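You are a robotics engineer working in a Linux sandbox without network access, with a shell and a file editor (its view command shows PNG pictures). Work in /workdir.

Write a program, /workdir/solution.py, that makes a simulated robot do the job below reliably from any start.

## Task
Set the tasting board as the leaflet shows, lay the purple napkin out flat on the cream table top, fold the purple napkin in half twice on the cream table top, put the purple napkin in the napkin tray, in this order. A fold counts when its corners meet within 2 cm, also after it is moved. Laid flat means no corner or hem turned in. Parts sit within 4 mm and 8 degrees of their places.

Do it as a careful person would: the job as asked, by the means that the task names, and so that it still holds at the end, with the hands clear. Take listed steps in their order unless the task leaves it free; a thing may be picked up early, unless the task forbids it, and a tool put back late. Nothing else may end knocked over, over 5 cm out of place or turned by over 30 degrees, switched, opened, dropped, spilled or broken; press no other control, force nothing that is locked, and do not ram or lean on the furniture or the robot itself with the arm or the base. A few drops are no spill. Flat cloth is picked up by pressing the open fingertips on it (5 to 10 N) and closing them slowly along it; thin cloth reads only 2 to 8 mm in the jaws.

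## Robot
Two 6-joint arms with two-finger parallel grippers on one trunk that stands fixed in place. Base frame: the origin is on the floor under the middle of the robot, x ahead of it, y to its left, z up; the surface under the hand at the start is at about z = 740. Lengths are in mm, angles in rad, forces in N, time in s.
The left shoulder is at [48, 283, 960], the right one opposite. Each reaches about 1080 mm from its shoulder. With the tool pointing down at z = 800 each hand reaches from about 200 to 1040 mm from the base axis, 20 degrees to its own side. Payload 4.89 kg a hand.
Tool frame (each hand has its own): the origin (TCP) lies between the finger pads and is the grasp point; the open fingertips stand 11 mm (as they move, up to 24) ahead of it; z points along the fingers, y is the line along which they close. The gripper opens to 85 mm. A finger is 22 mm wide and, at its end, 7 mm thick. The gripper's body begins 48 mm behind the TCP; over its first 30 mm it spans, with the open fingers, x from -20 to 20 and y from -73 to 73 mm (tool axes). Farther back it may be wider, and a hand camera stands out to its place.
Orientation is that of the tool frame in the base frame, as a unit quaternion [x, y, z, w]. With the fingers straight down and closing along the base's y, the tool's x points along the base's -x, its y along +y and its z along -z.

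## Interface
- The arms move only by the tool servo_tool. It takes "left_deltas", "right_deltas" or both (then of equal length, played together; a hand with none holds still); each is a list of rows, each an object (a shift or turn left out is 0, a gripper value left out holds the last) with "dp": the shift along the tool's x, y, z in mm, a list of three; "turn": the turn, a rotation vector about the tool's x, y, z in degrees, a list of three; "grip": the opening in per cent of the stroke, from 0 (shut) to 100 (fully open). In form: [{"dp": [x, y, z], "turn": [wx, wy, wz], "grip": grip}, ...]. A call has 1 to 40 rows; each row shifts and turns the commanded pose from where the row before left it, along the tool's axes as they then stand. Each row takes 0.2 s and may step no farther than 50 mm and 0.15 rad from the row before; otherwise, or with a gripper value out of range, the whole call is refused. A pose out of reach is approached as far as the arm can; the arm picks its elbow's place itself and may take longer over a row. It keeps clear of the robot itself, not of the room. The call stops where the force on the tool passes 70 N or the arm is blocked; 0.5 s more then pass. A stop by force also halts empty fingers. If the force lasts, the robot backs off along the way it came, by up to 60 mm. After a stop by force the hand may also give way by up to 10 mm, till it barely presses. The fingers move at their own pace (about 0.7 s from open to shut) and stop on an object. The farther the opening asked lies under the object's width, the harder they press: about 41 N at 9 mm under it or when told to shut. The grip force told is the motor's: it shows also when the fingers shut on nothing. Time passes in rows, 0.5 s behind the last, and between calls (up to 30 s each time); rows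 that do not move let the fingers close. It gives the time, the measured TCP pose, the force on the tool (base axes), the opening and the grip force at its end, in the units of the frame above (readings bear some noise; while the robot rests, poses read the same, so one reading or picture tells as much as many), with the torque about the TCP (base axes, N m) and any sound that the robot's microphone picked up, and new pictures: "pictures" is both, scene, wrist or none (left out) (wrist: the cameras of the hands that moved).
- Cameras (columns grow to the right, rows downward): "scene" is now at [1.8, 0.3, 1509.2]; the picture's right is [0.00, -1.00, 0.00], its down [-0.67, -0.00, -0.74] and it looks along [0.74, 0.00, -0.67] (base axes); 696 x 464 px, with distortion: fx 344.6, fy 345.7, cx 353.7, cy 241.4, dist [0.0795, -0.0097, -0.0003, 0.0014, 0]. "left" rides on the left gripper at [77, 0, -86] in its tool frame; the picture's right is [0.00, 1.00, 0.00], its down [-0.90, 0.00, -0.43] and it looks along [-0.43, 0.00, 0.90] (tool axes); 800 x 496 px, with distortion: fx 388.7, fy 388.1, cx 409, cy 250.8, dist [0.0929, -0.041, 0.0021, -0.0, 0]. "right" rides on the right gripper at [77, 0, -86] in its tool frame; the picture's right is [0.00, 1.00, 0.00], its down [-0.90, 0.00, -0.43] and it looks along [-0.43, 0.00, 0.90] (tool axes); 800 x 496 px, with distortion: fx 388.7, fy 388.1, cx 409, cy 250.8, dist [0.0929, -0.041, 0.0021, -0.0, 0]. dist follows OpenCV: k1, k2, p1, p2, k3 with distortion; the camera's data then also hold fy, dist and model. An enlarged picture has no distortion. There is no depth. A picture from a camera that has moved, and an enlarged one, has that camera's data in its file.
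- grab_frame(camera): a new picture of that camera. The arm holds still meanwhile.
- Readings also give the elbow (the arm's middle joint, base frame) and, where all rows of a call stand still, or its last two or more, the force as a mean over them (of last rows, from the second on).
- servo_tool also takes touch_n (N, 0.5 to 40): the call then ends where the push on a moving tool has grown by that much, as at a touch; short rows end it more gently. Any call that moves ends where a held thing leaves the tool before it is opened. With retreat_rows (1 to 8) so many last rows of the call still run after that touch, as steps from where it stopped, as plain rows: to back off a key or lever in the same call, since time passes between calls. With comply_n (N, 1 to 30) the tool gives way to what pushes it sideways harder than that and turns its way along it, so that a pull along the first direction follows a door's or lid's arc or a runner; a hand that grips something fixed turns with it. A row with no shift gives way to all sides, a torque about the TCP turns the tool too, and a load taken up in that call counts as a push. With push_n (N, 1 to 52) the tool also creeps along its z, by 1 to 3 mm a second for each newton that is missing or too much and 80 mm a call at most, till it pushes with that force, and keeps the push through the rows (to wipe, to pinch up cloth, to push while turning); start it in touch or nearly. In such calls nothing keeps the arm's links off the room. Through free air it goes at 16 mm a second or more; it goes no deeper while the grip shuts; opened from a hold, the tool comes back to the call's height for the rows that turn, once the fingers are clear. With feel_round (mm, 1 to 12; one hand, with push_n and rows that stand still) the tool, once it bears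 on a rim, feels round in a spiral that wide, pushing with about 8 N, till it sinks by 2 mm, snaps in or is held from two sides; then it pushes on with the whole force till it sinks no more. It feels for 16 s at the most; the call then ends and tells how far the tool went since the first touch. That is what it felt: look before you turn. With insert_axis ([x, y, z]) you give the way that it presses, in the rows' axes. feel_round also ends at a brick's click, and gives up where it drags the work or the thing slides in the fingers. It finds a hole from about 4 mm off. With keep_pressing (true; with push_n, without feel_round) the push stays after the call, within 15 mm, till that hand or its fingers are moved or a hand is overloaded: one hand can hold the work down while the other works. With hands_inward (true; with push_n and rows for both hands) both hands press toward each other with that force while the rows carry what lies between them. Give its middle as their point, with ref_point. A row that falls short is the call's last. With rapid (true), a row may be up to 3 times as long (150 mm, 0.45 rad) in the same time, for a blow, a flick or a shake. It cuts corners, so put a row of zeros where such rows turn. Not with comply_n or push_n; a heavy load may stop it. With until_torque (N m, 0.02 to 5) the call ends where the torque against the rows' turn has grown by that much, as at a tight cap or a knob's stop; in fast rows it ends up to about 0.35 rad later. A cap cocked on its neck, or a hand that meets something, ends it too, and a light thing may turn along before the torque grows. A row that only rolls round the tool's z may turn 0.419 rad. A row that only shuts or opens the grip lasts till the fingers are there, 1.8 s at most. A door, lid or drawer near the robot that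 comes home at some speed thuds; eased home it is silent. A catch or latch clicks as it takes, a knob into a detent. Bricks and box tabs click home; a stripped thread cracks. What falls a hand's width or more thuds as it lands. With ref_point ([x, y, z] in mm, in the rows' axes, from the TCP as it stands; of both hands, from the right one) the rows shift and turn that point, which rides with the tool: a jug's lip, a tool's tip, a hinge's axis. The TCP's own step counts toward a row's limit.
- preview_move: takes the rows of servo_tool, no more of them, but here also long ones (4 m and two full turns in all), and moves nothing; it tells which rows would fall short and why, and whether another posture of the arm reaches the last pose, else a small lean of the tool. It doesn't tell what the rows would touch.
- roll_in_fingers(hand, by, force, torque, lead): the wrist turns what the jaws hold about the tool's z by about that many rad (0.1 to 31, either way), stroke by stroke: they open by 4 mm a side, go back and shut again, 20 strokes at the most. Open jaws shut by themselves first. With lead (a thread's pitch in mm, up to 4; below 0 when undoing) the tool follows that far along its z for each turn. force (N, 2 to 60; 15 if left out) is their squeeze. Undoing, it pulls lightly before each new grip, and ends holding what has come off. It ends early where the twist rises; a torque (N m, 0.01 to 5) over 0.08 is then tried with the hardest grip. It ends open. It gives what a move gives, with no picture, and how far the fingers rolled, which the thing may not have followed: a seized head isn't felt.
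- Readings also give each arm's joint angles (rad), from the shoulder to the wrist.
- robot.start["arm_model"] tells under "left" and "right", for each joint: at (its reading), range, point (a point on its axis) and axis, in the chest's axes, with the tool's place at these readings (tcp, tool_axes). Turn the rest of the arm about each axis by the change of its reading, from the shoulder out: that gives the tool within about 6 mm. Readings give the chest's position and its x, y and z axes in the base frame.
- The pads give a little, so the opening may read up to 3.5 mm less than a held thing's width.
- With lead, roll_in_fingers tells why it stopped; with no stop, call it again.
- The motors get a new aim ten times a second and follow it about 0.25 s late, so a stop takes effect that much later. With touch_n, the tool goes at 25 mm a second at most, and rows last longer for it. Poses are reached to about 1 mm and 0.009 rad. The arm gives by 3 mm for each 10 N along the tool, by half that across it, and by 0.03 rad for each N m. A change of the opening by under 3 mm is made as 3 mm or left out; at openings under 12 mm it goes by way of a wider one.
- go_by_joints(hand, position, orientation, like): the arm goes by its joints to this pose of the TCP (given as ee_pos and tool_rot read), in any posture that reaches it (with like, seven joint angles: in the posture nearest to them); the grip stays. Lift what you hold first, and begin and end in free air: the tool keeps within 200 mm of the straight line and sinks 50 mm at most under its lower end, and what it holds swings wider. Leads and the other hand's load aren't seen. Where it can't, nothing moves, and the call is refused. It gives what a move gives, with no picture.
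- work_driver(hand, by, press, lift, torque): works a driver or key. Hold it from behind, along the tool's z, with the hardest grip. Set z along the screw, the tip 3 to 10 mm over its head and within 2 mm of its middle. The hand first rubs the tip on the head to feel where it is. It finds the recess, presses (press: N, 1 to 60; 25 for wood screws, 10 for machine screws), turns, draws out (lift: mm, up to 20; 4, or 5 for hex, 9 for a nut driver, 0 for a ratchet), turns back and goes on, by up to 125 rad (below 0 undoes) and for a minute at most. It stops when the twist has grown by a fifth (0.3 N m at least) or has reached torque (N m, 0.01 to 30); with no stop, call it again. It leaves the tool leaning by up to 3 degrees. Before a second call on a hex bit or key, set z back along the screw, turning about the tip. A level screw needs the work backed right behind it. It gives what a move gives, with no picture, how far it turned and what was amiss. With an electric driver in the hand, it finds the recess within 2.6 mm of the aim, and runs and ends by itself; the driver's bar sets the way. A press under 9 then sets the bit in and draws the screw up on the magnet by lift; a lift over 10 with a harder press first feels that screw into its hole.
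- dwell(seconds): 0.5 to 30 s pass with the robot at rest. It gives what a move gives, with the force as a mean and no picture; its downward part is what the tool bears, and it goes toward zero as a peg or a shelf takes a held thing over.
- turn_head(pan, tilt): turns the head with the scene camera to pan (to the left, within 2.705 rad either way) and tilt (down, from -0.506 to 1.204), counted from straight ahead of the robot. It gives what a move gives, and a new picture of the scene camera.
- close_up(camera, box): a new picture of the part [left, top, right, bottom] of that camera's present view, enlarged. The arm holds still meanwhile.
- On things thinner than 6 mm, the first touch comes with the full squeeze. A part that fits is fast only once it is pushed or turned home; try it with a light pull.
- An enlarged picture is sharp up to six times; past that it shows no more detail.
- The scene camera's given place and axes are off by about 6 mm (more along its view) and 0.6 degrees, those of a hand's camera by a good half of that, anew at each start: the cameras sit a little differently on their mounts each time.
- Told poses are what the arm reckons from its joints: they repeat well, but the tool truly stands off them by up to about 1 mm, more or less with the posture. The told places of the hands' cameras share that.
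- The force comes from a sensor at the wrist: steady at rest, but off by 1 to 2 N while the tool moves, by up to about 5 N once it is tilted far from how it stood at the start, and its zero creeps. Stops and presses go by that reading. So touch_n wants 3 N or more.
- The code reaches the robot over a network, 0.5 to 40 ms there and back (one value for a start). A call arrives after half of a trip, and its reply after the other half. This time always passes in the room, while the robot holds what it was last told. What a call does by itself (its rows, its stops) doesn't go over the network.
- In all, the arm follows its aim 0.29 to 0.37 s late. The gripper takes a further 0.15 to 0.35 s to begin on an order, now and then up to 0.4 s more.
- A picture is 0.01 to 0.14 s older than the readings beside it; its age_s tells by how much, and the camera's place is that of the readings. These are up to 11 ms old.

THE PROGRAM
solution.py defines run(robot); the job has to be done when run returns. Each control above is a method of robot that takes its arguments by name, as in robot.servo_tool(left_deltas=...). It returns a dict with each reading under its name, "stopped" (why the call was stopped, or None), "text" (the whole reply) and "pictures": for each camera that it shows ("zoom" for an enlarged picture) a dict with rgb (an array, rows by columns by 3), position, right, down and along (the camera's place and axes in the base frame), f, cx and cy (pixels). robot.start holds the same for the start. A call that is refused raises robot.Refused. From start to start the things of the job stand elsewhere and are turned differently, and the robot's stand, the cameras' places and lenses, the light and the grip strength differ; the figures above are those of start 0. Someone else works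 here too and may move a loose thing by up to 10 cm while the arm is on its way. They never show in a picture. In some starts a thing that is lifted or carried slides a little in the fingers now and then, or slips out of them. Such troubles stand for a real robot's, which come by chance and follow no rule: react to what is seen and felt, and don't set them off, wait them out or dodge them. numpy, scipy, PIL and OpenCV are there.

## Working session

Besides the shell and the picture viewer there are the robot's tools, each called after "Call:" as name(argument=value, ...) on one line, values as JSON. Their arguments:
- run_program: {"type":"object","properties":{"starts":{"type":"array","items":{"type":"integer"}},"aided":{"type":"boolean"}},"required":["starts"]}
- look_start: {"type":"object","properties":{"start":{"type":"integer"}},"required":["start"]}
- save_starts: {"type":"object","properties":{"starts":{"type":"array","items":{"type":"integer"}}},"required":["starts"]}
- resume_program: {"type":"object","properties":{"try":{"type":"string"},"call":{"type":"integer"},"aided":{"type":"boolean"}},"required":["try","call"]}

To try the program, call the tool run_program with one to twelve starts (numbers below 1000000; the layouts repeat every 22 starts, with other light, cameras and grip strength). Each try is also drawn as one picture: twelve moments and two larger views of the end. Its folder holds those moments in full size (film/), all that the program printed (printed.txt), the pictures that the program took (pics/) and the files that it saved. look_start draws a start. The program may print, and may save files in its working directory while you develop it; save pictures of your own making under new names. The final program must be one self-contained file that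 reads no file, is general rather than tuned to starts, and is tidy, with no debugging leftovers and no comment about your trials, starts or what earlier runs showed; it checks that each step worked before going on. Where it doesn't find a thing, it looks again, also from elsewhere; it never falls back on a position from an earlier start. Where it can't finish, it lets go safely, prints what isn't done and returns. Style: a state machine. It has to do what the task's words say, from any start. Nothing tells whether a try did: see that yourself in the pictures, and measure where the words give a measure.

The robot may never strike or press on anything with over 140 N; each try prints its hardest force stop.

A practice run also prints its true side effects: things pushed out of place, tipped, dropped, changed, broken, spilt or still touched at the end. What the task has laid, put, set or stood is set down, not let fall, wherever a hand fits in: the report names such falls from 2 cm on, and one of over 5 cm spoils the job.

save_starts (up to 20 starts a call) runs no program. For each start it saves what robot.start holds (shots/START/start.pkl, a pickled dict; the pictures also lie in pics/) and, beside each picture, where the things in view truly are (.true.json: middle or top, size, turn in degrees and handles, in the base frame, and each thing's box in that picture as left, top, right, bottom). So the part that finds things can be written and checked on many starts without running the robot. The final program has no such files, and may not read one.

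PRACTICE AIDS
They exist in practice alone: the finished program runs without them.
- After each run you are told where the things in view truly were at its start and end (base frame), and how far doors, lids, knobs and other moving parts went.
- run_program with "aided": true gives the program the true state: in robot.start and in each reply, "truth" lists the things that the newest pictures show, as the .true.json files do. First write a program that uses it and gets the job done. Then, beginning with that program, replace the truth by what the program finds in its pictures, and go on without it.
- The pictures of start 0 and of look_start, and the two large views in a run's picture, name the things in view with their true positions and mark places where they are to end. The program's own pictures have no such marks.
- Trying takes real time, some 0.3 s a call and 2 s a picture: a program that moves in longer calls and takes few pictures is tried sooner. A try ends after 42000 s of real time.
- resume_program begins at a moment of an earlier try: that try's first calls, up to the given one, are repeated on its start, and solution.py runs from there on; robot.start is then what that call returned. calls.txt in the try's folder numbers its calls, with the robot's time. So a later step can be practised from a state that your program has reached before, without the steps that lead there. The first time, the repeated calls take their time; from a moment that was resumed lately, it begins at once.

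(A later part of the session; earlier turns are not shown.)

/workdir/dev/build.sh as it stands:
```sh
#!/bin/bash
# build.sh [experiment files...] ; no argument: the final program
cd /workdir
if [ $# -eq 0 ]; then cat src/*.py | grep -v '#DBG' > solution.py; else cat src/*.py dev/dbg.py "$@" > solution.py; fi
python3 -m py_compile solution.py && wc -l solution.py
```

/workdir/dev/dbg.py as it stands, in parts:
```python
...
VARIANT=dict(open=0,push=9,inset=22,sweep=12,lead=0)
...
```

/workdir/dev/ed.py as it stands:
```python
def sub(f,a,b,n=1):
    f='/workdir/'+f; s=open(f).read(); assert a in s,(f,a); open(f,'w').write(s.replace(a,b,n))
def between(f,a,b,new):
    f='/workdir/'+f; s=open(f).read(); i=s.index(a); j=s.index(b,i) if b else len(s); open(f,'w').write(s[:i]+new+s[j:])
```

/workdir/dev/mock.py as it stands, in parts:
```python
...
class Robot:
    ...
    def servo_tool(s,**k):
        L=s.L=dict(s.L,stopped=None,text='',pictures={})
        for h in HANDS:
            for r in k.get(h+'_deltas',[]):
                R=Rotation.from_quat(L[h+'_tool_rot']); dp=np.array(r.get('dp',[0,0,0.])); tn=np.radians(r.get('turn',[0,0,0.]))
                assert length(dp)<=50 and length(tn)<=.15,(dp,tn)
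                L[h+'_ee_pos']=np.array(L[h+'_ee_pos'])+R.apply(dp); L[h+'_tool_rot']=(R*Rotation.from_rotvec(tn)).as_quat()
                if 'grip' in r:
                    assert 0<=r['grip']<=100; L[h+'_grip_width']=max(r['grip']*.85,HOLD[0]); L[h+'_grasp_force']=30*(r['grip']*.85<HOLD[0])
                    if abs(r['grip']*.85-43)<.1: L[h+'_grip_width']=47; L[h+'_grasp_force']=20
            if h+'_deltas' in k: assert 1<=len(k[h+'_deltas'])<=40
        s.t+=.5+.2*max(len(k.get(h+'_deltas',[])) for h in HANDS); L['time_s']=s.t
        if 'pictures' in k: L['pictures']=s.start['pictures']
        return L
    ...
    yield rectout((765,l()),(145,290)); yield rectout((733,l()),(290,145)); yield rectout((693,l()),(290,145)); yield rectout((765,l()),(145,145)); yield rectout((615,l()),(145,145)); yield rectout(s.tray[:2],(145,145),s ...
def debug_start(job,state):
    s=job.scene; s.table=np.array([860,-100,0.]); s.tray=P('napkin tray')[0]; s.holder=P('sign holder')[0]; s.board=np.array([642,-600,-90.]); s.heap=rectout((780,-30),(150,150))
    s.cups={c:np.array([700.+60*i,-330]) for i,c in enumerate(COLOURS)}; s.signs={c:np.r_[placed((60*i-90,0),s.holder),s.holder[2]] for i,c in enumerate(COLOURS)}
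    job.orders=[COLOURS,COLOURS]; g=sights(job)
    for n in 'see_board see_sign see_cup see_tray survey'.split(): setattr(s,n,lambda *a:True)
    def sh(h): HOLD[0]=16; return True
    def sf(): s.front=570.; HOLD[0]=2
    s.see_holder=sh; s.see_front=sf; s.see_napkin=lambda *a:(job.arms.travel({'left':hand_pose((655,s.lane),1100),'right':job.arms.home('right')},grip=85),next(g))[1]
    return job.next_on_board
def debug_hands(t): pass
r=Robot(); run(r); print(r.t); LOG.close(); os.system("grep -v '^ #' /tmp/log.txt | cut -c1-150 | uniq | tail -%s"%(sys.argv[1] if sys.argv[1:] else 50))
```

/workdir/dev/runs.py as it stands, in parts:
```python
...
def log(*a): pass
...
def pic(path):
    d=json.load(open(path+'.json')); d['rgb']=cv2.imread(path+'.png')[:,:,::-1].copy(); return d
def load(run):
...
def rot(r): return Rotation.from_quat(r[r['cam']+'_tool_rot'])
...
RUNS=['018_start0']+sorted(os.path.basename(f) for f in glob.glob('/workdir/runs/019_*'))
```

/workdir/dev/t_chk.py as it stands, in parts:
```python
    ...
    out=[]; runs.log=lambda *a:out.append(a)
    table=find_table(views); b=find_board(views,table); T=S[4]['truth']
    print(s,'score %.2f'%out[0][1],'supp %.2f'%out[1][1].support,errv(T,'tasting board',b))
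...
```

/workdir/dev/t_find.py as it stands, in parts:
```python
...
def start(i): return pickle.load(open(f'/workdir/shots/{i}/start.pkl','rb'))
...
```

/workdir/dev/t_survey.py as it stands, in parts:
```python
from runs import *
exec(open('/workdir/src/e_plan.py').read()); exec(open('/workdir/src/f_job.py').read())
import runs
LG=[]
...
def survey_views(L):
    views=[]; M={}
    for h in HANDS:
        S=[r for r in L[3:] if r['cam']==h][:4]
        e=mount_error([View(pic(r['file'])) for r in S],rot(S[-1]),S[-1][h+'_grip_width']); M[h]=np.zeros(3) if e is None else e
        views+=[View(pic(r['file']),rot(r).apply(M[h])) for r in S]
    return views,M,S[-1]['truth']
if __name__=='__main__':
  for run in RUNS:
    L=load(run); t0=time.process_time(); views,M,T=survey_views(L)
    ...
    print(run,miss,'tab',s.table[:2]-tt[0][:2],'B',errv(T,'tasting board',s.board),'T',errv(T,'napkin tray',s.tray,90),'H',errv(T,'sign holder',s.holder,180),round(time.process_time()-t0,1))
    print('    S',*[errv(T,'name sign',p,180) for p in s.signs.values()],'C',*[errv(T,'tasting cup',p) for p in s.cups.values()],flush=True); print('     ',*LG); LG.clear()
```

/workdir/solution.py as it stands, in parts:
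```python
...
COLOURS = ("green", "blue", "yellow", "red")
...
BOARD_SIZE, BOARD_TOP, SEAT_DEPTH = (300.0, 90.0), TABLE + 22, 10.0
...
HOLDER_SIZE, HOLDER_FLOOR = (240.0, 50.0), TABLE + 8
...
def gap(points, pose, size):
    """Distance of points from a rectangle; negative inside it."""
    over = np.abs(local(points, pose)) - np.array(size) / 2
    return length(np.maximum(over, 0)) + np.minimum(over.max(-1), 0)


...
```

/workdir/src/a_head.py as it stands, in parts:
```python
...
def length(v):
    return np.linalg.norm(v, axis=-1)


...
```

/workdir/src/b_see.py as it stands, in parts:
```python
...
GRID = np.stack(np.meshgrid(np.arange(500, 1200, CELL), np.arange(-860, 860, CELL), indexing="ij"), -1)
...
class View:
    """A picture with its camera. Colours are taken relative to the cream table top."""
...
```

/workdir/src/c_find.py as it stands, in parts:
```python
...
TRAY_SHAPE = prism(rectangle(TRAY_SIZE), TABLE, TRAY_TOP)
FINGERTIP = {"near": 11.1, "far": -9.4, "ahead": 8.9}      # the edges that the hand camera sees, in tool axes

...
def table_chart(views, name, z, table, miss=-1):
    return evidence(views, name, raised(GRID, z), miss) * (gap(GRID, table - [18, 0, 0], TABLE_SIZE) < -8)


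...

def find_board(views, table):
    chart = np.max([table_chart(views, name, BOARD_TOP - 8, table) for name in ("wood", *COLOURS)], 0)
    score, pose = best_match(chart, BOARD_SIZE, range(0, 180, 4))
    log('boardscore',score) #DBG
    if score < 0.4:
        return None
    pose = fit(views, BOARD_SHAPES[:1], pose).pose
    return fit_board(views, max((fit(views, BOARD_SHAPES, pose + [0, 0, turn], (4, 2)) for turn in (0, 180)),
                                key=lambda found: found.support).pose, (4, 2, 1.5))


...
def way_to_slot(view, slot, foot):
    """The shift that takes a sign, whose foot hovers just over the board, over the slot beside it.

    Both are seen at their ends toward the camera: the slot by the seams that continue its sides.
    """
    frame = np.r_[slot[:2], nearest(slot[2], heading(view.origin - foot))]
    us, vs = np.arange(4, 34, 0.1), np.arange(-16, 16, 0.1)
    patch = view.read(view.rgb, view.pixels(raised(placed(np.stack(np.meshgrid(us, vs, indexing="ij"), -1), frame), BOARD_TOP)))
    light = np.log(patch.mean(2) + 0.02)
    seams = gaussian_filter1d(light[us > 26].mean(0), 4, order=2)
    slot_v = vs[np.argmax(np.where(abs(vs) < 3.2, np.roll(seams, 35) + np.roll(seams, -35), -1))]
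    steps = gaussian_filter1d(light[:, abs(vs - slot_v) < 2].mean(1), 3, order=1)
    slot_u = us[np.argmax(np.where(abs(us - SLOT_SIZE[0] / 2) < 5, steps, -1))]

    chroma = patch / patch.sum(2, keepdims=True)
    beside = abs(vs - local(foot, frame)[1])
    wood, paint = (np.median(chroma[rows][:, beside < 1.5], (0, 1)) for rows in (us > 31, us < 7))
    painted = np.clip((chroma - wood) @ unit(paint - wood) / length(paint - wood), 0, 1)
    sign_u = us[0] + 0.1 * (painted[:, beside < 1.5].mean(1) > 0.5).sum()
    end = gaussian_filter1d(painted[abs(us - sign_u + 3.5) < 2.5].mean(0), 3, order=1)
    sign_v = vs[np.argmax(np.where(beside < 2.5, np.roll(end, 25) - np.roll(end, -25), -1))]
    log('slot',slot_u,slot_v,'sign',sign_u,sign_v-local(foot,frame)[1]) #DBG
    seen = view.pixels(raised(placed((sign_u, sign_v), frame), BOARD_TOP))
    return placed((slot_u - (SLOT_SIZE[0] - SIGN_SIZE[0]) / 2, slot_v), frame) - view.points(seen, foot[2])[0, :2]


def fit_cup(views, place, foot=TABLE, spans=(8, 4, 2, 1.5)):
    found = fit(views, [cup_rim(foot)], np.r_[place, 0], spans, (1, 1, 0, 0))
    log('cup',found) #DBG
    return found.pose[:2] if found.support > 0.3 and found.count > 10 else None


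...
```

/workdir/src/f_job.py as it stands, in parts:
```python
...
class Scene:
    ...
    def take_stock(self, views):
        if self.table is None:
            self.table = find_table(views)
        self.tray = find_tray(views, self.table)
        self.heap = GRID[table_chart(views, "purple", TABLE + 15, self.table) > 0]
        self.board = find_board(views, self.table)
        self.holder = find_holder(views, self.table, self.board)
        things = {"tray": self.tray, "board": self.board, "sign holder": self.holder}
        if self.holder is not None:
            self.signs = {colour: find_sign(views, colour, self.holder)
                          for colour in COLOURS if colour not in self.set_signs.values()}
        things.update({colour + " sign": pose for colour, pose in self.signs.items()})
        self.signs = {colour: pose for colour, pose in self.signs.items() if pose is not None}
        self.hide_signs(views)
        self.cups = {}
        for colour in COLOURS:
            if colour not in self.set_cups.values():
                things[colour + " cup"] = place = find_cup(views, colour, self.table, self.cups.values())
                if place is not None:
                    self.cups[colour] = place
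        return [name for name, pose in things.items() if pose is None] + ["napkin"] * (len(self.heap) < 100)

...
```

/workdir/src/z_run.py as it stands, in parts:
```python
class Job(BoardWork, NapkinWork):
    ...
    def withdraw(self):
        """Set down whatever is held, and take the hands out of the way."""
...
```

```bash
cd /workdir/dev; python3 - <<'E'
from ed import *
sub('src/c_find.py','us, vs = np.arange(4, 34, 0.1)','us, vs = np.arange(-4, 34, 0.1)')
sub('src/c_find.py','(us > 31, us < 7)','(us > 31, us < -1)')
sub('src/c_find.py','''def find_board(views, table):
    chart = np.max([table_chart(views, name, BOARD_TOP - 8, table) for name in ("wood", *COLOURS)], 0)
''','''def find_board(views, table, holder):
    chart = np.max([table_chart(views, name, BOARD_TOP - 8, table) for name in ("wood", *COLOURS)], 0)
    if holder is not None:
        chart[gap(GRID, holder, HOLDER_SIZE) < 0] *= 0.3
''')
sub('src/f_job.py','self.board = find_board(views, self.table)\n','self.board = find_board(views, self.table, self.holder)\n')
sub('src/f_job.py','board = find_board(views, self.table)\n','board = find_board(views, self.table, self.holder)\n')
sub('dev/t_survey.py',"for r in S],rot(S[-1])","for r in S],S[-1][h+'_ee_pos'],rot(S[-1])")
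sub('dev/t_survey.py',"for run in RUNS:","for run in sorted(os.path.basename(f) for f in glob.glob('/workdir/runs/'+sys.argv[1]+'_*')):")
sub('dev/t_survey.py',"; print('     ',*LG)","")
sub('dev/t_chk.py',"find_board(views,table)","find_board(views,table,[np.r_[t['centre'][:2],t['yaw']] for t in S[4]['truth'] if t['name']=='sign holder'][0])")
E
sed -i '/^    v=views\[4\]/,$d' t_chk.py; (python3 t_chk.py &  python3 t_survey.py 023; wait) | cut -c1-200
```

```text
023_start0 [] tab [-4.  0.] B [-1.9 -0.2 -0.4] T [-0.   0.7 -0.5] H [-3.  -1.  -0.1] 2.8
    S [-2.7 -0.1 -0.1] [-2.3 -0.  -0.1] [-2.5 -1.1 -0.1] [-2.6 -0.2 -0.1] C [-1.6 -2.9] [-2.7 -0.4] [-3.8 -2.5] [-3.2 -0.5]
023_start142 [] tab [ 0. -4.] B [-1.5 -1.4 -0.3] T [-2.3 -0.4  0.1] H [ 1.9 -3.4 -0.5] 2.7
    S [ 1.6 -3.8 -0.5] [ 1.9 -3.1 -0.5] [ 1.8 -3.3 -0.5] [ 1.6 -4.1 -0.5] C [ 0.9 -3.6] [-0.1 -2.6] [-1.6 -2.9] [ 1.1 -2.1]
221 score 0.53 supp 0.80 [-0.8 -2.  -0.2]
70 score 0.60 supp 0.82 [-2.2  1.1 -0.9]
94 score 0.63 supp 0.79 [-1.8 -2.8 -0.5]
31 score 0.51 supp 0.81 [-2.2 -1.1 -0.2]
023_start168 [] tab [-4.  0.] B [-4.1  0.4 -0.1] T [-3.9  0.2  0.4] H None 2.5
    S [-1.5 -3.7 -0.1] [-1.8 -3.5 -0.1] [-1.7 -4.  -0.1] [-1.6 -3.8 -0.1] C [-2.6 -3.4] [-3.2 -2.7] [-1.7 -4.2] [-2.  -2.6]
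023_start191 [] tab [0. 0.] B [-0.1  1.1  0.3] T [-0.1  2.1 -0.1] H [-0.4 -1.3 -0.3] 2.4
    S [-0.3 -1.1 -0.3] [-0.4 -1.  -0.3] [ 0.2  1.1 -0.3] [ 0.3 -0.9 -0.3] C [-1.5  1.1] [-1.1 -1.1] [-1.1  0.7] [-1.5 -1. ]
023_start221 [] tab [-4.  0.] B [ 0.6 -0.2  0.4] T [-2.2 -0.2 -0.1] H None 2.4
    S [-0.6 -1.4  0.3] [-0.2 -0.1  0.3] [ 0.  -1.4  0.3] [-0.8 -1.3  0.3] C [-0.5 -1.8] [-1.  -0.9] [ 0.5 -1.4] [-1.4 -1.4]
023_start24 [] tab [-4.  0.] B [-0.7 -1.7 -0.5] T [-0.5  0.1 -0.2] H [-2.8 -2.3 -0.3] 2.5
    S [-2.7 -2.  -0.3] [-2.9 -1.8 -0.3] [-2.1 -2.1 -0.3] [-2.4 -1.8 -0.3] C [-2.8 -1.3] [-2.6 -1. ] [-2.4 -2.9] [-1.9 -1.2]
023_start271 [] tab [-4.  0.] B [-0.7 -1.3 -0.1] T [-1.5 -0.2 -0.6] H [-3.   1.8 -0.3] 2.6
    S [-3.1  1.6 -0.3] [-3.1  2.6 -0.3] [-2.9  3.1 -0.3] [-3.4  2.5 -0.3] C [-4.3  1.8] [-2.7  1.3] [-3.4  0.3] [-3.8  1. ]
023_start31 [] tab [-4.  0.] B [-1.7 -1.2  0.2] T None H [-1.7 -1.4  0.1] 2.7
    S [-2.1 -1.4  0.1] [-1.2 -0.3  0.1] [-1.2  1.   0.1] [-2.1 -1.4  0.1] C [-2.2 -3.1] [-1.9 -1.1] [-2.3 -0. ] [-2.3 -1.5]
023_start41 [] tab [-4.  0.] B [-4.8 -2.7 -0.3] T [-4.3 -1.   0.3] H [-1.8  2.3  0.3] 2.7
    S [-1.6  1.3  0.3] [-1.3  2.1  0.3] [-1.7  0.6  0.3] [-1.5  1.3  0.3] C [-2.6  2. ] [-1.5  2.3] [-3.1  1.5] [-4.3 -0.6]
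023_start47 [] tab [-4.  0.] B [-7.8 -0.6  0.1] T [-2.   2.   0.2] H [-5.5 -0.7 -0. ] 2.7
    S [-5.2 -0.5 -0. ] [-4.7 -1.2 -0. ] [-5.6 -0.5 -0. ] [-5.3 -1.4 -0. ] C [-3.2  0. ] [-5.2 -0.3] [-3.1  0.9] [-5.  -0.2]
023_start70 [] tab [-4.  0.] B [-1.6 -0.5  0.3] T None H [-0.8  0.7  0. ] 2.7
    S [-1.3 -1.3  0. ] [-0.9 -0.9  0. ] [-0.2 -0.6  0. ] [-0.8 -0.5  0. ] C [-3.8  1.5] [-3.2  1.7] [-3.4  1.6] [-2.8  1.1]
023_start94 [] tab [ 0. -4.] B [-0.2 -2.5 -1. ] T [-0.8 -1.1 -0.1] H [-1.4 -2.2 -0.6] 2.7
    S [-2.5 -3.7 -0.6] [-0.6 -1.8 -0.6] [-1.3  0.6 -0.6] [-2.2 -3.2 -0.6] C [ 0.5 -2.7] [-1.4 -3. ] [-2.9 -3.2] [-2.6 -3.1]Traceback (most recent call last):
  File "/workdir/dev/t_chk.py", line 13, in <module>
    table=find_table(views); b=find_board(views,table,[np.r_[t['centre'][:2],t['yaw']] for t in S[4]['truth'] if t['name']=='sign holder'][0]); T=S[4]['truth']
                                                      ~~~~~~~~~~~~~~~~~~~~~~~~~~~~~~~~~~~~~~~~~~~~~~~~~~~~~~~~~~~~~~~~~~~~~~~~~~~~~~~~~~~~^^^
IndexError: list index out of range
```

```bash
cd /workdir/dev; cat > t_cal.py <<'E'
from t_survey import *
A=[]
for run in sorted(os.path.basename(f) for f in glob.glob('/workdir/runs/023_*'))+RUNS[1:]:
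    L=load(run); _,M,_=survey_views(L); E=[]
    for r in L[11:]:
        h=r['cam']
        if h!='right' or r[h+'_ee_pos'][2]>950 or r[h+'_ee_pos'][2]<850 or r[h+'_grip_width']<80: continue
        v=View(pic(r['file']),rot(r).apply(M[h]))
        for t in r['truth']:
            if t['name']=='tasting cup' and length(np.array(t['centre'][:2])-r[h+'_ee_pos'][:2])<12 and t['tilt']==0:
                p=fit_cup([v],np.array(t['centre'][:2],float))
                if p is not None: E.append(rot(r).inv().apply(np.r_[p-t['centre'][:2],0])[:2])
    if E: A.append(np.mean(E,0)); print(run,len(E),A[-1],np.std(E,0),flush=True)
print(np.mean(A,0)*10,np.std(A,0)*10)
E
python3 t_cal.py
```

```text
023_start0 1 [ 1.6 -0.6] [0. 0.]
023_start142 5 [-0. -1.] [0.4 0.4]
023_start168 4 [ 1.7 -1. ] [0.2 0. ]
023_start221 4 [ 1.1 -0.2] [0.5 0.5]
023_start271 1 [2.5 0.9] [0. 0.]
023_start31 7 [ 1.7 -0.4] [0.2 0.4]
023_start41 1 [1.  1.1] [0. 0.]
023_start70 12 [1.2 0.6] [0.5 0.4]
023_start94 5 [ 1.4 -0.7] [0.4 0.5]
019_start118 8 [ 0.9 -0.5] [0.2 0.3]
019_start142 5 [-0.2 -1.2] [0.5 0.3]
019_start168 5 [ 1.5 -1.1] [0.4 0.1]
019_start191 4 [ 1.2 -0.8] [0.3 0.2]
019_start216 6 [ 0.4 -0.5] [0.2 0.4]
019_start221 4 [ 0.7 -0.5] [0.2 0.3]
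019_start24 4 [ 1.7 -0.4] [0.5 0.5]
019_start254 5 [ 1.5 -0.5] [0.3 0.2]
019_start271 5 [2.1 0.8] [0.3 0.2]
019_start47 5 [3.1 0. ] [0.2 0.3]
019_start70 10 [1.3 0.7] [0.6 0.3]
019_start94 5 [ 1.6 -1. ] [0.3 0.3]
[13.3 -3.1] [7.4 7. ]
```

```bash
cd /workdir/dev; python3 - <<'E'
from ed import *
sub('src/c_find.py','"near": 11.1, "far": -9.4','"near": 9.8, "far": -10.7')
sub('dev/mock.py',"    def sh(h)","    s.missing_parts=lambda:([],[]); globals()['way_to_slot']=lambda *a:np.array([8.,8])\n    def sh(h)")
sub('dev/mock.py',"abs(r['grip']*.85-43)<.1","abs(r['grip']*.85-41.5)<.1")
open('x5.py','w').write('''
def debug_start(job,state):
    k=int(round(SPY.start['pictures']['scene']['f']*10))
    VARIANT.update(open=(0,16)[k%2],inset=(20,28)[k//2%2],sweep=(4,22)[k//4%2]); log('VAR',VARIANT); print(*VARIANT.values())
    def rigid():
        s=state
        try:
            while s!=job.make_room:
                log("STATE", s.__name__); s=s()
        except Stuck as e:
            print('RIGID STUCK',e); log('RIGID STUCK',e); job.withdraw()
        return job.make_room
    return rigid
''')
E
./build.sh dev/x5.py; python3 mock.py 70
```

```text
1875 solution.py
STATE next_on_board
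STATE set_sign
TOP -4.0
SINK (0, 0) -4.0 [0. 0.]
STATE next_on_board
STATE set_sign
TOP -4.0
SINK (0, 0) -4.0 [0. 0.]
STATE next_on_board
STATE set_sign
TOP -4.0
SINK (0, 0) -4.0 [0. 0.]
STATE next_on_board
STATE set_sign
TOP -4.0
SINK (0, 0) -4.0 [0. 0.]
STATE next_on_board
STATE set_cup
CUP short -4.0
STATE next_on_board
STATE set_cup
CUP short -4.0
STATE next_on_board
STATE set_cup
CUP short -4.0
STATE next_on_board
STATE set_cup
CUP short -4.0
STATE next_on_board
STATE check_board
STATE make_room
LANE -70 [ 60. -10.   0.]
STATE make_room
LANE -70 [0. 0. 0.]
STATE inspect
SHEET [158.1 186.8] [110.5 117. ] 0.0 72.8 hem [680.  40.] [ 690. -160.] 222
STATE straighten_hem
STATE inspect
SHEET [200.9 205.3] [110. 286.] 0.0 1.0 hem [597.  73.] [ 597. -213.] 288
STATE lay_out
STATE inspect
SHEET [290. 290.] [290. 290.] 0.0 0.9 hem [555.  75.] [ 555. -215.] 292
STATE draw_back
STATE inspect
SHEET [290. 290.] [290. 290.] 0.0 1.0 hem [580.   69.9] [ 590.1 -220. ] 292
STATE fold_once
EDGE [-37.  -0.] -2.0
EDGE [-0. -0.] -0.0
STRIP [145. 145.] [290. 290.] 0.0 0.99
STATE turn_strip
TURNED [290. 290.] [145. 145.] 0.0 0.99
STATE fold_again
EDGE [-40.   0.] 0.0
EDGE [-0.  0.] 0.0
QUARTER [145. 145.] [145. 145.] 0.0 0.99
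STATE stow
EDGE [-150.5    0. ] 0.0
EDGE [-0.5  0. ] 0.0
TRAY True [828. 239. -73.]
STATE check_tray
STOWED [145. 145.] [145. 145.] 0.0 0.99 [-0.  0.] -32.5
STATE tidy_up
END 2.25
All done.
420.59999999999974
```

Call:
run_program(starts=[0,221,24,47,70,94,271,31,142,168,191,41], aided=true)

```text
start 0: the program ran to its end; ended at 327 s after 154 calls; force stops 0; side effects: none; picture: runs/024_start0/film.png
truly, at the start (base frame, mm): tasting board middle [964.0, 82.0, 751.0], turned -86.0 degrees; tasting cup middle [692.0, -174.0, 759.0], turned 87.0 degrees; name sign middle [779.0, -337.0, 778.0], turned -91.0 degrees; tasting cup middle [911.0, -376.0, 759.0], turned 99.0 degrees; name sign middle [778.0, -397.0, 778.0], turned -91.0 degrees; tasting cup middle [782.0, -113.0, 759.0], turned -113.0 degrees; name sign middle [781.0, -217.0, 778.0], turned -91.0 degrees; tasting cup middle [672.0, -400.0, 759.0], turned -98.0 degrees; name sign middle [780.0, -277.0, 778.0], turned -91.0 degrees; purple napkin middle [735.0, 0.0, 759.0], its own corners [[830.0, 10.0, 741.0], [753.0, -41.0, 741.0], [618.0, -38.0, 741.0], [683.0, 93.0, 741.0]], 25% lying open; cream table top top [860.0, 0.0, 740.0], turned -90.0 degrees; napkin tray top [733.0, 373.0, 745.0], turned -105.0 degrees; napkin tray middle [733.0, 373.0, 750.0], turned -105.0 degrees; sign holder middle [780.0, -307.0, 748.0], turned -91.0 degrees
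truly, at the end (base frame, mm): tasting board middle [943.0, 82.0, 751.0], turned -87.0 degrees; name sign middle [777.0, -457.0, 778.0], turned -91.0 degrees; tasting cup middle [911.0, -376.0, 759.0], turned 99.0 degrees; name sign middle [776.0, -517.0, 778.0], turned -91.0 degrees; tasting cup middle [865.0, -131.0, 759.0], turned -153.0 degrees; name sign middle [779.0, -337.0, 778.0], turned -91.0 degrees; tasting cup middle [668.0, -291.0, 759.0], turned -90.0 degrees; name sign middle [778.0, -397.0, 778.0], turned -91.0 degrees; purple napkin middle [718.0, -159.0, 749.0], its own corners [[577.0, -25.0, 742.0], [590.0, -316.0, 741.0], [858.0, -206.0, 741.0], [865.0, -35.0, 742.0]], 77% lying open; cream table top top [860.0, 0.0, 740.0], turned -90.0 degrees; napkin tray top [733.0, 373.0, 745.0], turned -105.0 degrees; napkin tray middle [733.0, 373.0, 750.0], turned -105.0 degrees; sign holder middle [778.0, -427.0, 748.0], turned -91.0 degrees
0 9 28 22 0
RIGID STUCK the board is out of reach
Stopped: could not lay the napkin flat
Not done: set the tasting board; lay the napkin flat; fold the napkin twice; put the napkin in the tray

start 221: the program ran to its end; ended at 710 s after 358 calls; force stops 0; side effects: none; picture: runs/024_start221/film.png
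truly, at the start (base frame, mm): tasting board middle [1029.0, -21.0, 751.0], turned 105.0 degrees; tasting cup middle [662.0, -340.0, 759.0], turned -173.0 degrees; name sign middle [883.0, -379.0, 778.0], turned -92.0 degrees; tasting cup middle [668.0, -421.0, 759.0], turned 156.0 degrees; name sign middle [881.0, -439.0, 778.0], turned -92.0 degrees; tasting cup middle [648.0, -235.0, 759.0], turned -85.0 degrees; name sign middle [886.0, -259.0, 778.0], turned -92.0 degrees; tasting cup middle [866.0, -125.0, 759.0], turned -130.0 degrees; name sign middle [884.0, -319.0, 778.0], turned -92.0 degrees; purple napkin middle [777.0, 8.0, 758.0], its own corners [[879.0, 35.0, 742.0], [839.0, -47.0, 741.0], [695.0, -86.0, 742.0], [753.0, 86.0, 741.0]], 31% lying open; cream table top top [860.0, 0.0, 740.0], turned -90.0 degrees; napkin tray top [895.0, 367.0, 745.0], turned -124.0 degrees; sign holder middle [884.0, -349.0, 748.0], turned -92.0 degrees
truly, at the end (base frame, mm): tasting board middle [752.0, -489.0, 751.0], turned 80.0 degrees; tasting cup middle [744.0, -601.0, 771.0], turned -163.0 degrees; name sign middle [700.0, -592.0, 782.0], turned 80.0 degrees; tasting cup middle [757.0, -529.0, 771.0], turned 146.0 degrees; name sign middle [713.0, -520.0, 782.0], turned 80.0 degrees; tasting cup middle [770.0, -455.0, 771.0], turned -95.0 degrees; name sign middle [726.0, -447.0, 782.0], turned 80.0 degrees; tasting cup middle [783.0, -381.0, 771.0], turned -140.0 degrees; name sign middle [738.0, -374.0, 782.0], turned 80.0 degrees; purple napkin middle [608.0, -5.0, 739.0], its own corners [[671.0, -79.0, 741.0], [654.0, -75.0, 759.0], [681.0, -79.0, 746.0], [669.0, -71.0, 742.0]], 23% lying open; cream table top top [860.0, 0.0, 740.0], turned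 -90.0 degrees; napkin tray top [895.0, 367.0, 745.0], turned -124.0 degrees; sign holder middle [885.0, -349.0, 748.0], turned -91.0 degrees; napkin tray middle [895.0, 367.0, 750.0], turned -124.0 degrees
16 9 28 22 0
Stopped: the folded napkin cannot be picked up
Not done: put the napkin in the tray

start 24: the program ran to its end; ended at 598 s after 313 calls; force stops 0; side effects: none; picture: runs/024_start24/film.png
truly, at the start (base frame, mm): tasting board middle [1052.0, 94.0, 751.0], turned -93.0 degrees; tasting cup middle [873.0, -14.0, 759.0], turned -152.0 degrees; name sign middle [890.0, -222.0, 778.0], turned -89.0 degrees; tasting cup middle [673.0, -46.0, 759.0], turned 126.0 degrees; name sign middle [891.0, -282.0, 778.0], turned -89.0 degrees; tasting cup middle [786.0, -93.0, 759.0], turned -19.0 degrees; name sign middle [889.0, -102.0, 778.0], turned -89.0 degrees; tasting cup middle [773.0, -185.0, 759.0], turned 141.0 degrees; name sign middle [889.0, -162.0, 778.0], turned -89.0 degrees; purple napkin middle [727.0, 98.0, 757.0], its own corners [[817.0, 158.0, 753.0], [791.0, 76.0, 741.0], [691.0, -29.0, 747.0], [646.0, 185.0, 741.0]], 35% lying open; cream table top top [860.0, 100.0, 740.0], turned -90.0 degrees; napkin tray top [823.0, 453.0, 745.0], turned -124.0 degrees; napkin tray middle [823.0, 453.0, 750.0], turned -124.0 degrees; sign holder middle [890.0, -192.0, 748.0], turned -89.0 degrees
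truly, at the end (base frame, mm): tasting board middle [644.0, -404.0, 751.0], turned -90.0 degrees; tasting cup middle [632.0, -294.0, 771.0], turned -152.0 degrees; name sign middle [677.0, -292.0, 782.0], turned -90.0 degrees; tasting cup middle [632.0, -367.0, 771.0], turned -144.0 degrees; name sign middle [676.0, -366.0, 782.0], turned -90.0 degrees; tasting cup middle [632.0, -441.0, 771.0], turned -19.0 degrees; name sign middle [676.0, -440.0, 782.0], turned -90.0 degrees; tasting cup middle [632.0, -515.0, 771.0], turned 142.0 degrees; name sign middle [677.0, -515.0, 782.0], turned -90.0 degrees; purple napkin middle [662.0, 121.0, 735.0], its own corners [[804.0, 69.0, 756.0], [564.0, 44.0, 691.0], [566.0, 41.0, 692.0], [802.0, 66.0, 741.0]], 42% lying open; cream table top top [860.0, 100.0, 740.0], turned -90.0 degrees; napkin tray top [823.0, 453.0, 745.0], turned -124.0 degrees; napkin tray middle [823.0, 453.0, 750.0], turned -124.0 degrees
16 9 20 4 0
Stopped: the second fold has failed
Not done: fold the napkin twice; put the napkin in the tray

start 47: the program ran to its end; ended at 513 s after 282 calls; force stops 0; side effects: none; picture: runs/024_start47/film.png
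truly, at the start (base frame, mm): tasting board middle [1030.0, -213.0, 751.0], turned -118.0 degrees; tasting cup middle [659.0, -472.0, 759.0], turned -136.0 degrees; name sign middle [847.0, -300.0, 778.0], turned -86.0 degrees; tasting cup middle [637.0, -111.0, 759.0], turned 147.0 degrees; name sign middle [851.0, -360.0, 778.0], turned -86.0 degrees; tasting cup middle [713.0, -226.0, 759.0], turned -52.0 degrees; name sign middle [838.0, -180.0, 778.0], turned -86.0 degrees; tasting cup middle [752.0, -135.0, 759.0], turned 81.0 degrees; name sign middle [843.0, -240.0, 778.0], turned -86.0 degrees; purple napkin middle [746.0, 69.0, 755.0], its own corners [[863.0, 94.0, 741.0], [825.0, -7.0, 741.0], [693.0, -44.0, 742.0], [678.0, 194.0, 741.0]], 40% lying open; cream table top top [860.0, 0.0, 740.0], turned -90.0 degrees; napkin tray top [844.0, 321.0, 745.0], turned -116.0 degrees; sign holder middle [845.0, -270.0, 748.0], turned -86.0 degrees; napkin tray middle [844.0, 321.0, 750.0], turned -116.0 degrees
truly, at the end (base frame, mm): tasting board middle [755.0, -479.0, 751.0], turned -80.0 degrees; tasting cup middle [724.0, -373.0, 771.0], turned -126.0 degrees; name sign middle [768.0, -364.0, 782.0], turned -80.0 degrees; tasting cup middle [736.0, -445.0, 771.0], turned 157.0 degrees; name sign middle [781.0, -436.0, 782.0], turned -80.0 degrees; tasting cup middle [749.0, -518.0, 771.0], turned -42.0 degrees; name sign middle [794.0, -509.0, 782.0], turned -80.0 degrees; tasting cup middle [762.0, -592.0, 771.0], turned 70.0 degrees; name sign middle [807.0, -582.0, 782.0], turned -80.0 degrees; purple napkin middle [691.0, -11.0, 740.0], its own corners [[832.0, -87.0, 741.0], [551.0, -71.0, 727.0], [555.0, -77.0, 716.0], [834.0, -86.0, 741.0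]], 50% lying open; cream table top top [860.0, 0.0, 740.0], turned -90.0 degrees; napkin tray top [844.0, 321.0, 745.0], turned -116.0 degrees; sign holder middle [834.0, -312.0, 748.0], turned -86.0 degrees; napkin tray middle [844.0, 321.0, 750.0], turned -116.0 degrees
16 9 20 4 0
Stopped: the second fold has failed
Not done: fold the napkin twice; put the napkin in the tray

start 70: the program ran to its end; ended at 653 s after 334 calls; force stops 0; side effects: none; picture: runs/024_start70/film.png
truly, at the start (base frame, mm): tasting board middle [1003.0, -290.0, 751.0], turned -88.0 degrees; tasting cup middle [716.0, -538.0, 759.0], turned 114.0 degrees; name sign middle [859.0, -330.0, 778.0], turned -103.0 degrees; tasting cup middle [652.0, -435.0, 759.0], turned -103.0 degrees; name sign middle [846.0, -388.0, 778.0], turned -103.0 degrees; tasting cup middle [658.0, -325.0, 759.0], turned 165.0 degrees; name sign middle [886.0, -213.0, 778.0], turned -103.0 degrees; tasting cup middle [774.0, -452.0, 759.0], turned -94.0 degrees; name sign middle [872.0, -271.0, 778.0], turned -103.0 degrees; purple napkin middle [786.0, -32.0, 755.0], its own corners [[884.0, -25.0, 741.0], [816.0, -87.0, 741.0], [703.0, -108.0, 742.0], [730.0, 69.0, 741.0]], 31% lying open; cream table top top [860.0, -100.0, 740.0], turned -90.0 degrees; napkin tray top [828.0, 239.0, 745.0], turned -73.0 degrees; napkin tray middle [828.0, 239.0, 750.0], turned -73.0 degrees; sign holder middle [866.0, -301.0, 748.0], turned -103.0 degrees
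truly, at the end (base frame, mm): tasting board middle [642.0, -601.0, 751.0], turned -90.0 degrees; tasting cup middle [629.0, -490.0, 771.0], turned 114.0 degrees; name sign middle [675.0, -489.0, 782.0], turned -91.0 degrees; tasting cup middle [630.0, -563.0, 771.0], turned -102.0 degrees; name sign middle [675.0, -564.0, 782.0], turned -90.0 degrees; tasting cup middle [631.0, -637.0, 771.0], turned 165.0 degrees; name sign middle [675.0, -638.0, 782.0], turned -90.0 degrees; tasting cup middle [631.0, -711.0, 771.0], turned -94.0 degrees; name sign middle [675.0, -711.0, 782.0], turned -90.0 degrees; purple napkin middle [606.0, -75.0, 737.0], its own corners [[668.0, -148.0, 743.0], [672.0, -138.0, 743.0], [670.0, -148.0, 744.0], [671.0, -144.0, 741.0]], 22% lying open; cream table top top [860.0, -100.0, 740.0], turned -90.0 degrees; napkin tray top [828.0, 239.0, 745.0], turned -73.0 degrees
16 9 20 4 0
Stopped: the folded napkin cannot be picked up
Not done: put the napkin in the tray

start 94: the program ran to its end; ended at 747 s after 378 calls; force stops 0; side effects: none; picture: runs/024_start94/film.png
truly, at the start (base frame, mm): tasting board middle [987.0, 12.0, 751.0], turned 108.0 degrees; tasting cup middle [649.0, -274.0, 759.0], turned -159.0 degrees; name sign middle [806.0, -292.0, 778.0], turned -102.0 degrees; tasting cup middle [935.0, -286.0, 759.0], turned 161.0 degrees; name sign middle [793.0, -351.0, 778.0], turned -102.0 degrees; tasting cup middle [785.0, -479.0, 759.0], turned -9.0 degrees; name sign middle [831.0, -175.0, 778.0], turned -102.0 degrees; tasting cup middle [675.0, -394.0, 759.0], turned -30.0 degrees; name sign middle [819.0, -234.0, 778.0], turned -102.0 degrees; purple napkin middle [777.0,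 8.0, 758.0], its own corners [[879.0, 35.0, 742.0], [839.0, -47.0, 741.0], [695.0, -86.0, 742.0], [753.0, 86.0, 741.0]], 31% lying open; cream table top top [860.0, 0.0, 740.0], turned -90.0 degrees; napkin tray top [770.0, 266.0, 745.0], turned -88.0 degrees; napkin tray middle [770.0, 266.0, 750.0], turned -88.0 degrees; sign holder middle [812.0, -263.0, 748.0], turned -102.0 degrees
truly, at the end (base frame, mm): tasting board middle [642.0, -504.0, 751.0], turned 90.0 degrees; tasting cup middle [653.0, -616.0, 771.0], turned -159.0 degrees; name sign middle [609.0, -615.0, 782.0], turned 90.0 degrees; tasting cup middle [654.0, -542.0, 771.0], turned 161.0 degrees; name sign middle [608.0, -541.0, 782.0], turned 90.0 degrees; tasting cup middle [654.0, -468.0, 771.0], turned -9.0 degrees; name sign middle [609.0, -466.0, 782.0], turned 90.0 degrees; tasting cup middle [654.0, -393.0, 771.0], turned -31.0 degrees; name sign middle [609.0, -392.0, 782.0], turned 90.0 degrees; purple napkin middle [754.0, 259.0, 749.0], its own corners [[826.0, 189.0, 746.0], [824.0, 195.0, 751.0], [821.0, 189.0, 751.0], [828.0, 196.0, 746.0]], 24% lying open; cream table top top [860.0, 0.0, 740.0], turned -90.0 degrees; napkin tray top [770.0, 266.0, 745.0], turned -88.0 degrees; napkin tray middle [770.0, 266.0, 750.0], turned -88.0 degrees; sign holder middle [813.0, -264.0, 748.0], turned -102.0 degrees
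16 9 20 4 0
All done.

start 271: the program ran to its end; ended at 613 s after 312 calls; force stops 0; side effects: none; picture: runs/024_start271/film.png
truly, at the start (base frame, mm): tasting board middle [1024.0, -8.0, 751.0], turned -54.0 degrees; tasting cup middle [769.0, -105.0, 759.0], turned -159.0 degrees; name sign middle [847.0, -355.0, 778.0], turned -71.0 degrees; tasting cup middle [667.0, -350.0, 759.0], turned -86.0 degrees; name sign middle [866.0, -411.0, 778.0], turned -71.0 degrees; tasting cup middle [655.0, -147.0, 759.0], turned -9.0 degrees; name sign middle [808.0, -241.0, 778.0], turned -71.0 degrees; tasting cup middle [957.0, -247.0, 759.0], turned -99.0 degrees; name sign middle [827.0, -298.0, 778.0], turned -71.0 degrees; purple napkin middle [723.0, 50.0, 756.0], its own corners [[827.0, 63.0, 741.0], [764.0, 2.0, 741.0], [590.0, -2.0, 743.0], [734.0, 124.0, 741.0]], 30% lying open; cream table top top [860.0, 0.0, 740.0], turned -90.0 degrees; napkin tray top [836.0, 340.0, 745.0], turned -52.0 degrees; sign holder middle [837.0, -326.0, 748.0], turned -71.0 degrees
truly, at the end (base frame, mm): tasting board middle [643.0, -501.0, 751.0], turned -90.0 degrees; tasting cup middle [632.0, -389.0, 771.0], turned -159.0 degrees; name sign middle [677.0, -390.0, 782.0], turned -90.0 degrees; tasting cup middle [631.0, -463.0, 771.0], turned -85.0 degrees; name sign middle [677.0, -463.0, 782.0], turned -90.0 degrees; tasting cup middle [631.0, -537.0, 771.0], turned -9.0 degrees; name sign middle [675.0, -538.0, 782.0], turned -90.0 degrees; tasting cup middle [630.0, -612.0, 771.0], turned -99.0 degrees; name sign middle [675.0, -612.0, 782.0], turned -90.0 degrees; purple napkin middle [729.0, -3.0, 742.0], its own corners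 [[868.0, 35.0, 741.0], [871.0, -101.0, 741.0], [595.0, -150.0, 742.0], [575.0, 33.0, 741.0]], 77% lying open; cream table top top [860.0, 0.0, 740.0], turned -90.0 degrees; napkin tray top [836.0, 340.0, 745.0], turned -52.0 degrees; napkin tray middle [836.0, 340.0, 750.0], turned -52.0 degrees; sign holder middle [836.0, -326.0, 748.0], turned -71.0 degrees
16 9 28 4 0
Stopped: could not lay the napkin flat
Not done: lay the napkin flat; fold the napkin twice; put the napkin in the tray

start 31: the program ran to its end; ended at 649 s after 342 calls; force stops 0; side effects: none; picture: runs/024_start31/film.png
truly, at the start (base frame, mm): tasting board middle [1016.0, -36.0, 751.0], turned -67.0 degrees; tasting cup middle [671.0, -293.0, 759.0], turned 175.0 degrees; name sign middle [852.0, -325.0, 778.0], turned -91.0 degrees; tasting cup middle [819.0, -491.0, 759.0], turned 145.0 degrees; name sign middle [851.0, -385.0, 778.0], turned -91.0 degrees; tasting cup middle [746.0, -106.0, 759.0], turned 21.0 degrees; name sign middle [853.0, -205.0, 778.0], turned -91.0 degrees; tasting cup middle [636.0, -205.0, 759.0], turned 145.0 degrees; name sign middle [852.0, -265.0, 778.0], turned -91.0 degrees; purple napkin middle [739.0, 30.0, 757.0], its own corners [[842.0, 32.0, 741.0], [804.0, -56.0, 741.0], [675.0, -64.0, 741.0], [722.0, 136.0, 741.0]], 33% lying open; cream table top top [860.0, 0.0, 740.0], turned -90.0 degrees; napkin tray top [896.0, 285.0, 745.0], turned -118.0 degrees; sign holder middle [852.0, -295.0, 748.0], turned -91.0 degrees; napkin tray middle [896.0, 285.0, 750.0], turned -118.0 degrees
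truly, at the end (base frame, mm): tasting board middle [642.0, -500.0, 751.0], turned -90.0 degrees; tasting cup middle [630.0, -390.0, 771.0], turned 171.0 degrees; name sign middle [674.0, -390.0, 782.0], turned -90.0 degrees; tasting cup middle [629.0, -463.0, 771.0], turned 146.0 degrees; name sign middle [675.0, -463.0, 782.0], turned -90.0 degrees; tasting cup middle [628.0, -537.0, 771.0], turned -50.0 degrees; name sign middle [674.0, -537.0, 782.0], turned -90.0 degrees; tasting cup middle [630.0, -611.0, 771.0], turned 146.0 degrees; name sign middle [675.0, -611.0, 782.0], turned -90.0 degrees; purple napkin middle [692.0, -15.0, 740.0], its own corners [[834.0, -93.0, 742.0], [549.0, -80.0, 724.0], [558.0, -78.0, 721.0], [838.0, -88.0, 741.0]], 49% lying open; cream table top top [860.0, 0.0, 740.0], turned -90.0 degrees; napkin tray top [896.0, 285.0, 745.0], turned -118.0 degrees; sign holder middle [852.0, -316.0, 748.0], turned -91.0 degrees
16 9 20 4 0
Stopped: the second fold has failed
Not done: fold the napkin twice; put the napkin in the tray

start 142: the program ran to its end; ended at 671 s after 359 calls; force stops 0; side effects: none; picture: runs/024_start142/film.png
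truly, at the start (base frame, mm): tasting board middle [1023.0, 138.0, 751.0], turned 54.0 degrees; tasting cup middle [692.0, -72.0, 759.0], turned 108.0 degrees; name sign middle [821.0, -128.0, 778.0], turned -101.0 degrees; tasting cup middle [827.0, -272.0, 759.0], turned -45.0 degrees; name sign middle [809.0, -187.0, 778.0], turned -101.0 degrees; tasting cup middle [742.0, -307.0, 759.0], turned 55.0 degrees; name sign middle [845.0, -10.0, 778.0], turned -101.0 degrees; tasting cup middle [630.0, -210.0, 759.0], turned -139.0 degrees; name sign middle [833.0, -69.0, 778.0], turned -101.0 degrees; purple napkin middle [740.0, 140.0, 757.0], its own corners [[829.0, 178.0, 742.0], [781.0, 100.0, 741.0], [634.0, 57.0, 748.0], [749.0, 230.0, 741.0]], 31% lying open; cream table top top [860.0, 100.0, 740.0], turned -90.0 degrees; napkin tray top [781.0, 441.0, 745.0], turned -99.0 degrees; sign holder middle [827.0, -98.0, 748.0], turned -101.0 degrees; napkin tray middle [781.0, 441.0, 750.0], turned -99.0 degrees
truly, at the end (base frame, mm): tasting board middle [640.0, -404.0, 751.0], turned 90.0 degrees; purple napkin middle [734.0, 135.0, 741.0], its own corners [[885.0, 67.0, 741.0], [590.0, 63.0, 741.0], [590.0, 63.0, 742.0], [873.0, 79.0, 742.0]], 51% lying open; cream table top top [860.0, 100.0, 740.0], turned -90.0 degrees; napkin tray top [781.0, 441.0, 745.0], turned -99.0 degrees; napkin tray middle [781.0, 441.0, 750.0], turned -99.0 degrees; sign holder middle [832.0, -171.0, 748.0], turned -101.0 degrees
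16 9 28 4 0
Stopped: the second fold has failed
Not done: fold the napkin twice; put the napkin in the tray

start 168: the program ran to its end; ended at 628 s after 345 calls; force stops 0; side effects: none; picture: runs/024_start168/film.png
truly, at the start (base frame, mm): tasting board middle [995.0, -43.0, 751.0], turned -85.0 degrees; tasting cup middle [822.0, -194.0, 759.0], turned 52.0 degrees; name sign middle [930.0, -371.0, 778.0], turned -85.0 degrees; tasting cup middle [743.0, -332.0, 759.0], turned -102.0 degrees; name sign middle [935.0, -431.0, 778.0], turned -85.0 degrees; tasting cup middle [609.0, -205.0, 759.0], turned -104.0 degrees; name sign middle [920.0, -251.0, 778.0], turned -85.0 degrees; tasting cup middle [601.0, -294.0, 759.0], turned -113.0 degrees; name sign middle [925.0, -311.0, 778.0], turned -85.0 degrees; purple napkin middle [717.0, 61.0, 756.0], its own corners [[819.0, 75.0, 742.0], [795.0, -12.0, 741.0], [583.0, 0.0, 742.0], [756.0, 127.0, 748.0]], 31% lying open; cream table top top [860.0, 0.0, 740.0], turned -90.0 degrees; napkin tray top [862.0, 334.0, 745.0], turned -128.0 degrees; sign holder middle [928.0, -341.0, 748.0], turned -85.0 degrees
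truly, at the end (base frame, mm): tasting board middle [639.0, -500.0, 751.0], turned -90.0 degrees; tasting cup middle [626.0, -389.0, 771.0], turned 52.0 degrees; name sign middle [672.0, -388.0, 782.0], turned -90.0 degrees; tasting cup middle [627.0, -463.0, 771.0], turned -102.0 degrees; name sign middle [672.0, -462.0, 782.0], turned -90.0 degrees; tasting cup middle [627.0, -538.0, 771.0], turned -103.0 degrees; name sign middle [672.0, -536.0, 782.0], turned -90.0 degrees; tasting cup middle [629.0, -612.0, 771.0], turned -112.0 degrees; name sign middle [673.0, -610.0, 782.0], turned -90.0 degrees; purple napkin middle [695.0, -2.0, 741.0], its own corners [[844.0, -86.0, 741.0], [551.0, -85.0, 735.0], [548.0, -58.0, 732.0], [838.0, -58.0, 754.0]], 55% lying open; cream table top top [860.0, 0.0, 740.0], turned -90.0 degrees; napkin tray top [862.0, 334.0, 745.0], turned -128.0 degrees; napkin tray middle [862.0, 334.0, 750.0], turned -128.0 degrees
0 9 20 22 0
Stopped: the second fold has failed
Not done: fold the napkin twice; put the napkin in the tray

start 191: the program ran to its end; ended at 771 s after 414 calls; force stops 0; side effects: flight cup blue on the floor; picture: runs/024_start191/film.png
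truly, at the start (base frame, mm): tasting board middle [1045.0, 36.0, 751.0], turned 64.0 degrees; tasting cup middle [754.0, -139.0, 759.0], turned 94.0 degrees; name sign middle [874.0, -248.0, 778.0], turned -98.0 degrees; tasting cup middle [809.0, -25.0, 759.0], turned -21.0 degrees; name sign middle [866.0, -307.0, 778.0], turned -98.0 degrees; tasting cup middle [692.0, -32.0, 759.0], turned 6.0 degrees; name sign middle [892.0, -129.0, 778.0], turned -98.0 degrees; tasting cup middle [623.0, -151.0, 759.0], turned -86.0 degrees; name sign middle [883.0, -189.0, 778.0], turned -98.0 degrees; purple napkin middle [744.0, 123.0, 757.0], its own corners [[837.0, 169.0, 741.0], [811.0, 80.0, 740.0], [713.0, 22.0, 749.0], [675.0, 204.0, 741.0]], 30% lying open; cream table top top [860.0, 100.0, 740.0], turned -90.0 degrees; napkin tray top [887.0, 339.0, 745.0], turned -86.0 degrees; sign holder middle [879.0, -218.0, 748.0], turned -98.0 degrees
truly, at the end (base frame, mm): tasting board middle [1025.0, -84.0, 751.0], turned 100.0 degrees; tasting cup middle [858.0, -132.0, 759.0], turned 109.0 degrees; name sign middle [935.0, -338.0, 778.0], turned -98.0 degrees; tasting cup middle [865.0, -40.0, 759.0], turned -56.0 degrees; name sign middle [927.0, -398.0, 778.0], turned -98.0 degrees; name sign middle [953.0, -220.0, 778.0], turned -97.0 degrees; name sign middle [944.0, -279.0, 778.0], turned -98.0 degrees; purple napkin middle [731.0, -103.0, 743.0], its own corners [[589.0, 48.0, 743.0], [586.0, -245.0, 741.0], [876.0, -246.0, 761.0], [872.0, 36.0, 766.0]], 93% lying open; cream table top top [860.0, 100.0, 740.0], turned -90.0 degrees; napkin tray top [887.0, 339.0, 745.0], turned -86.0 degrees
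0 9 20 4 0
RIGID STUCK could not bring the board within reach
Stopped: could not lay the napkin flat
Not done: set the tasting board; lay the napkin flat; fold the napkin twice; put the napkin in the tray

start 41: the program ran to its end; ended at 678 s after 355 calls; force stops 0; side effects: none; picture: runs/024_start41/film.png
truly, at the start (base frame, mm): tasting board middle [1013.0, 81.0, 751.0], turned 77.0 degrees; tasting cup middle [641.0, -87.0, 759.0], turned 6.0 degrees; name sign middle [910.0, -323.0, 778.0], turned -101.0 degrees; tasting cup middle [648.0, -347.0, 759.0], turned 148.0 degrees; name sign middle [899.0, -382.0, 778.0], turned -101.0 degrees; tasting cup middle [724.0, -169.0, 759.0], turned 164.0 degrees; name sign middle [932.0, -206.0, 778.0], turned -101.0 degrees; tasting cup middle [689.0, -477.0, 759.0], turned -98.0 degrees; name sign middle [921.0, -265.0, 778.0], turned -101.0 degrees; purple napkin middle [745.0, 53.0, 762.0], its own corners [[834.0, 43.0, 741.0], [758.0, -2.0, 741.0], [656.0, 9.0, 741.0], [704.0, 153.0, 741.0]], 23% lying open; cream table top top [860.0, 0.0, 740.0], turned -90.0 degrees; napkin tray top [742.0, 340.0, 745.0], turned -65.0 degrees; napkin tray middle [742.0, 340.0, 750.0], turned -65.0 degrees; sign holder middle [916.0, -294.0, 748.0], turned -101.0 degrees
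truly, at the end (base frame, mm): tasting board middle [741.0, -500.0, 751.0], turned 90.0 degrees; tasting cup middle [752.0, -613.0, 771.0], turned 8.0 degrees; name sign middle [708.0, -610.0, 782.0], turned 89.0 degrees; tasting cup middle [753.0, -537.0, 771.0], turned 147.0 degrees; name sign middle [708.0, -536.0, 782.0], turned 89.0 degrees; tasting cup middle [754.0, -464.0, 771.0], turned 166.0 degrees; name sign middle [709.0, -462.0, 782.0], turned 90.0 degrees; tasting cup middle [755.0, -389.0, 771.0], turned -99.0 degrees; name sign middle [710.0, -390.0, 782.0], turned 90.0 degrees; purple napkin middle [690.0, 6.0, 740.0], its own corners [[830.0, -83.0, 741.0], [562.0, -48.0, 712.0], [551.0, -46.0, 715.0], [824.0, -76.0, 742.0]], 50% lying open; cream table top top [860.0, 0.0, 740.0], turned -90.0 degrees; napkin tray top [742.0, 340.0, 745.0], turned -65.0 degrees; napkin tray middle [742.0, 340.0, 750.0], turned -65.0 degrees
16 9 28 4 0
Stopped: the second fold has failed
Not done: fold the napkin twice; put the napkin in the tray
```

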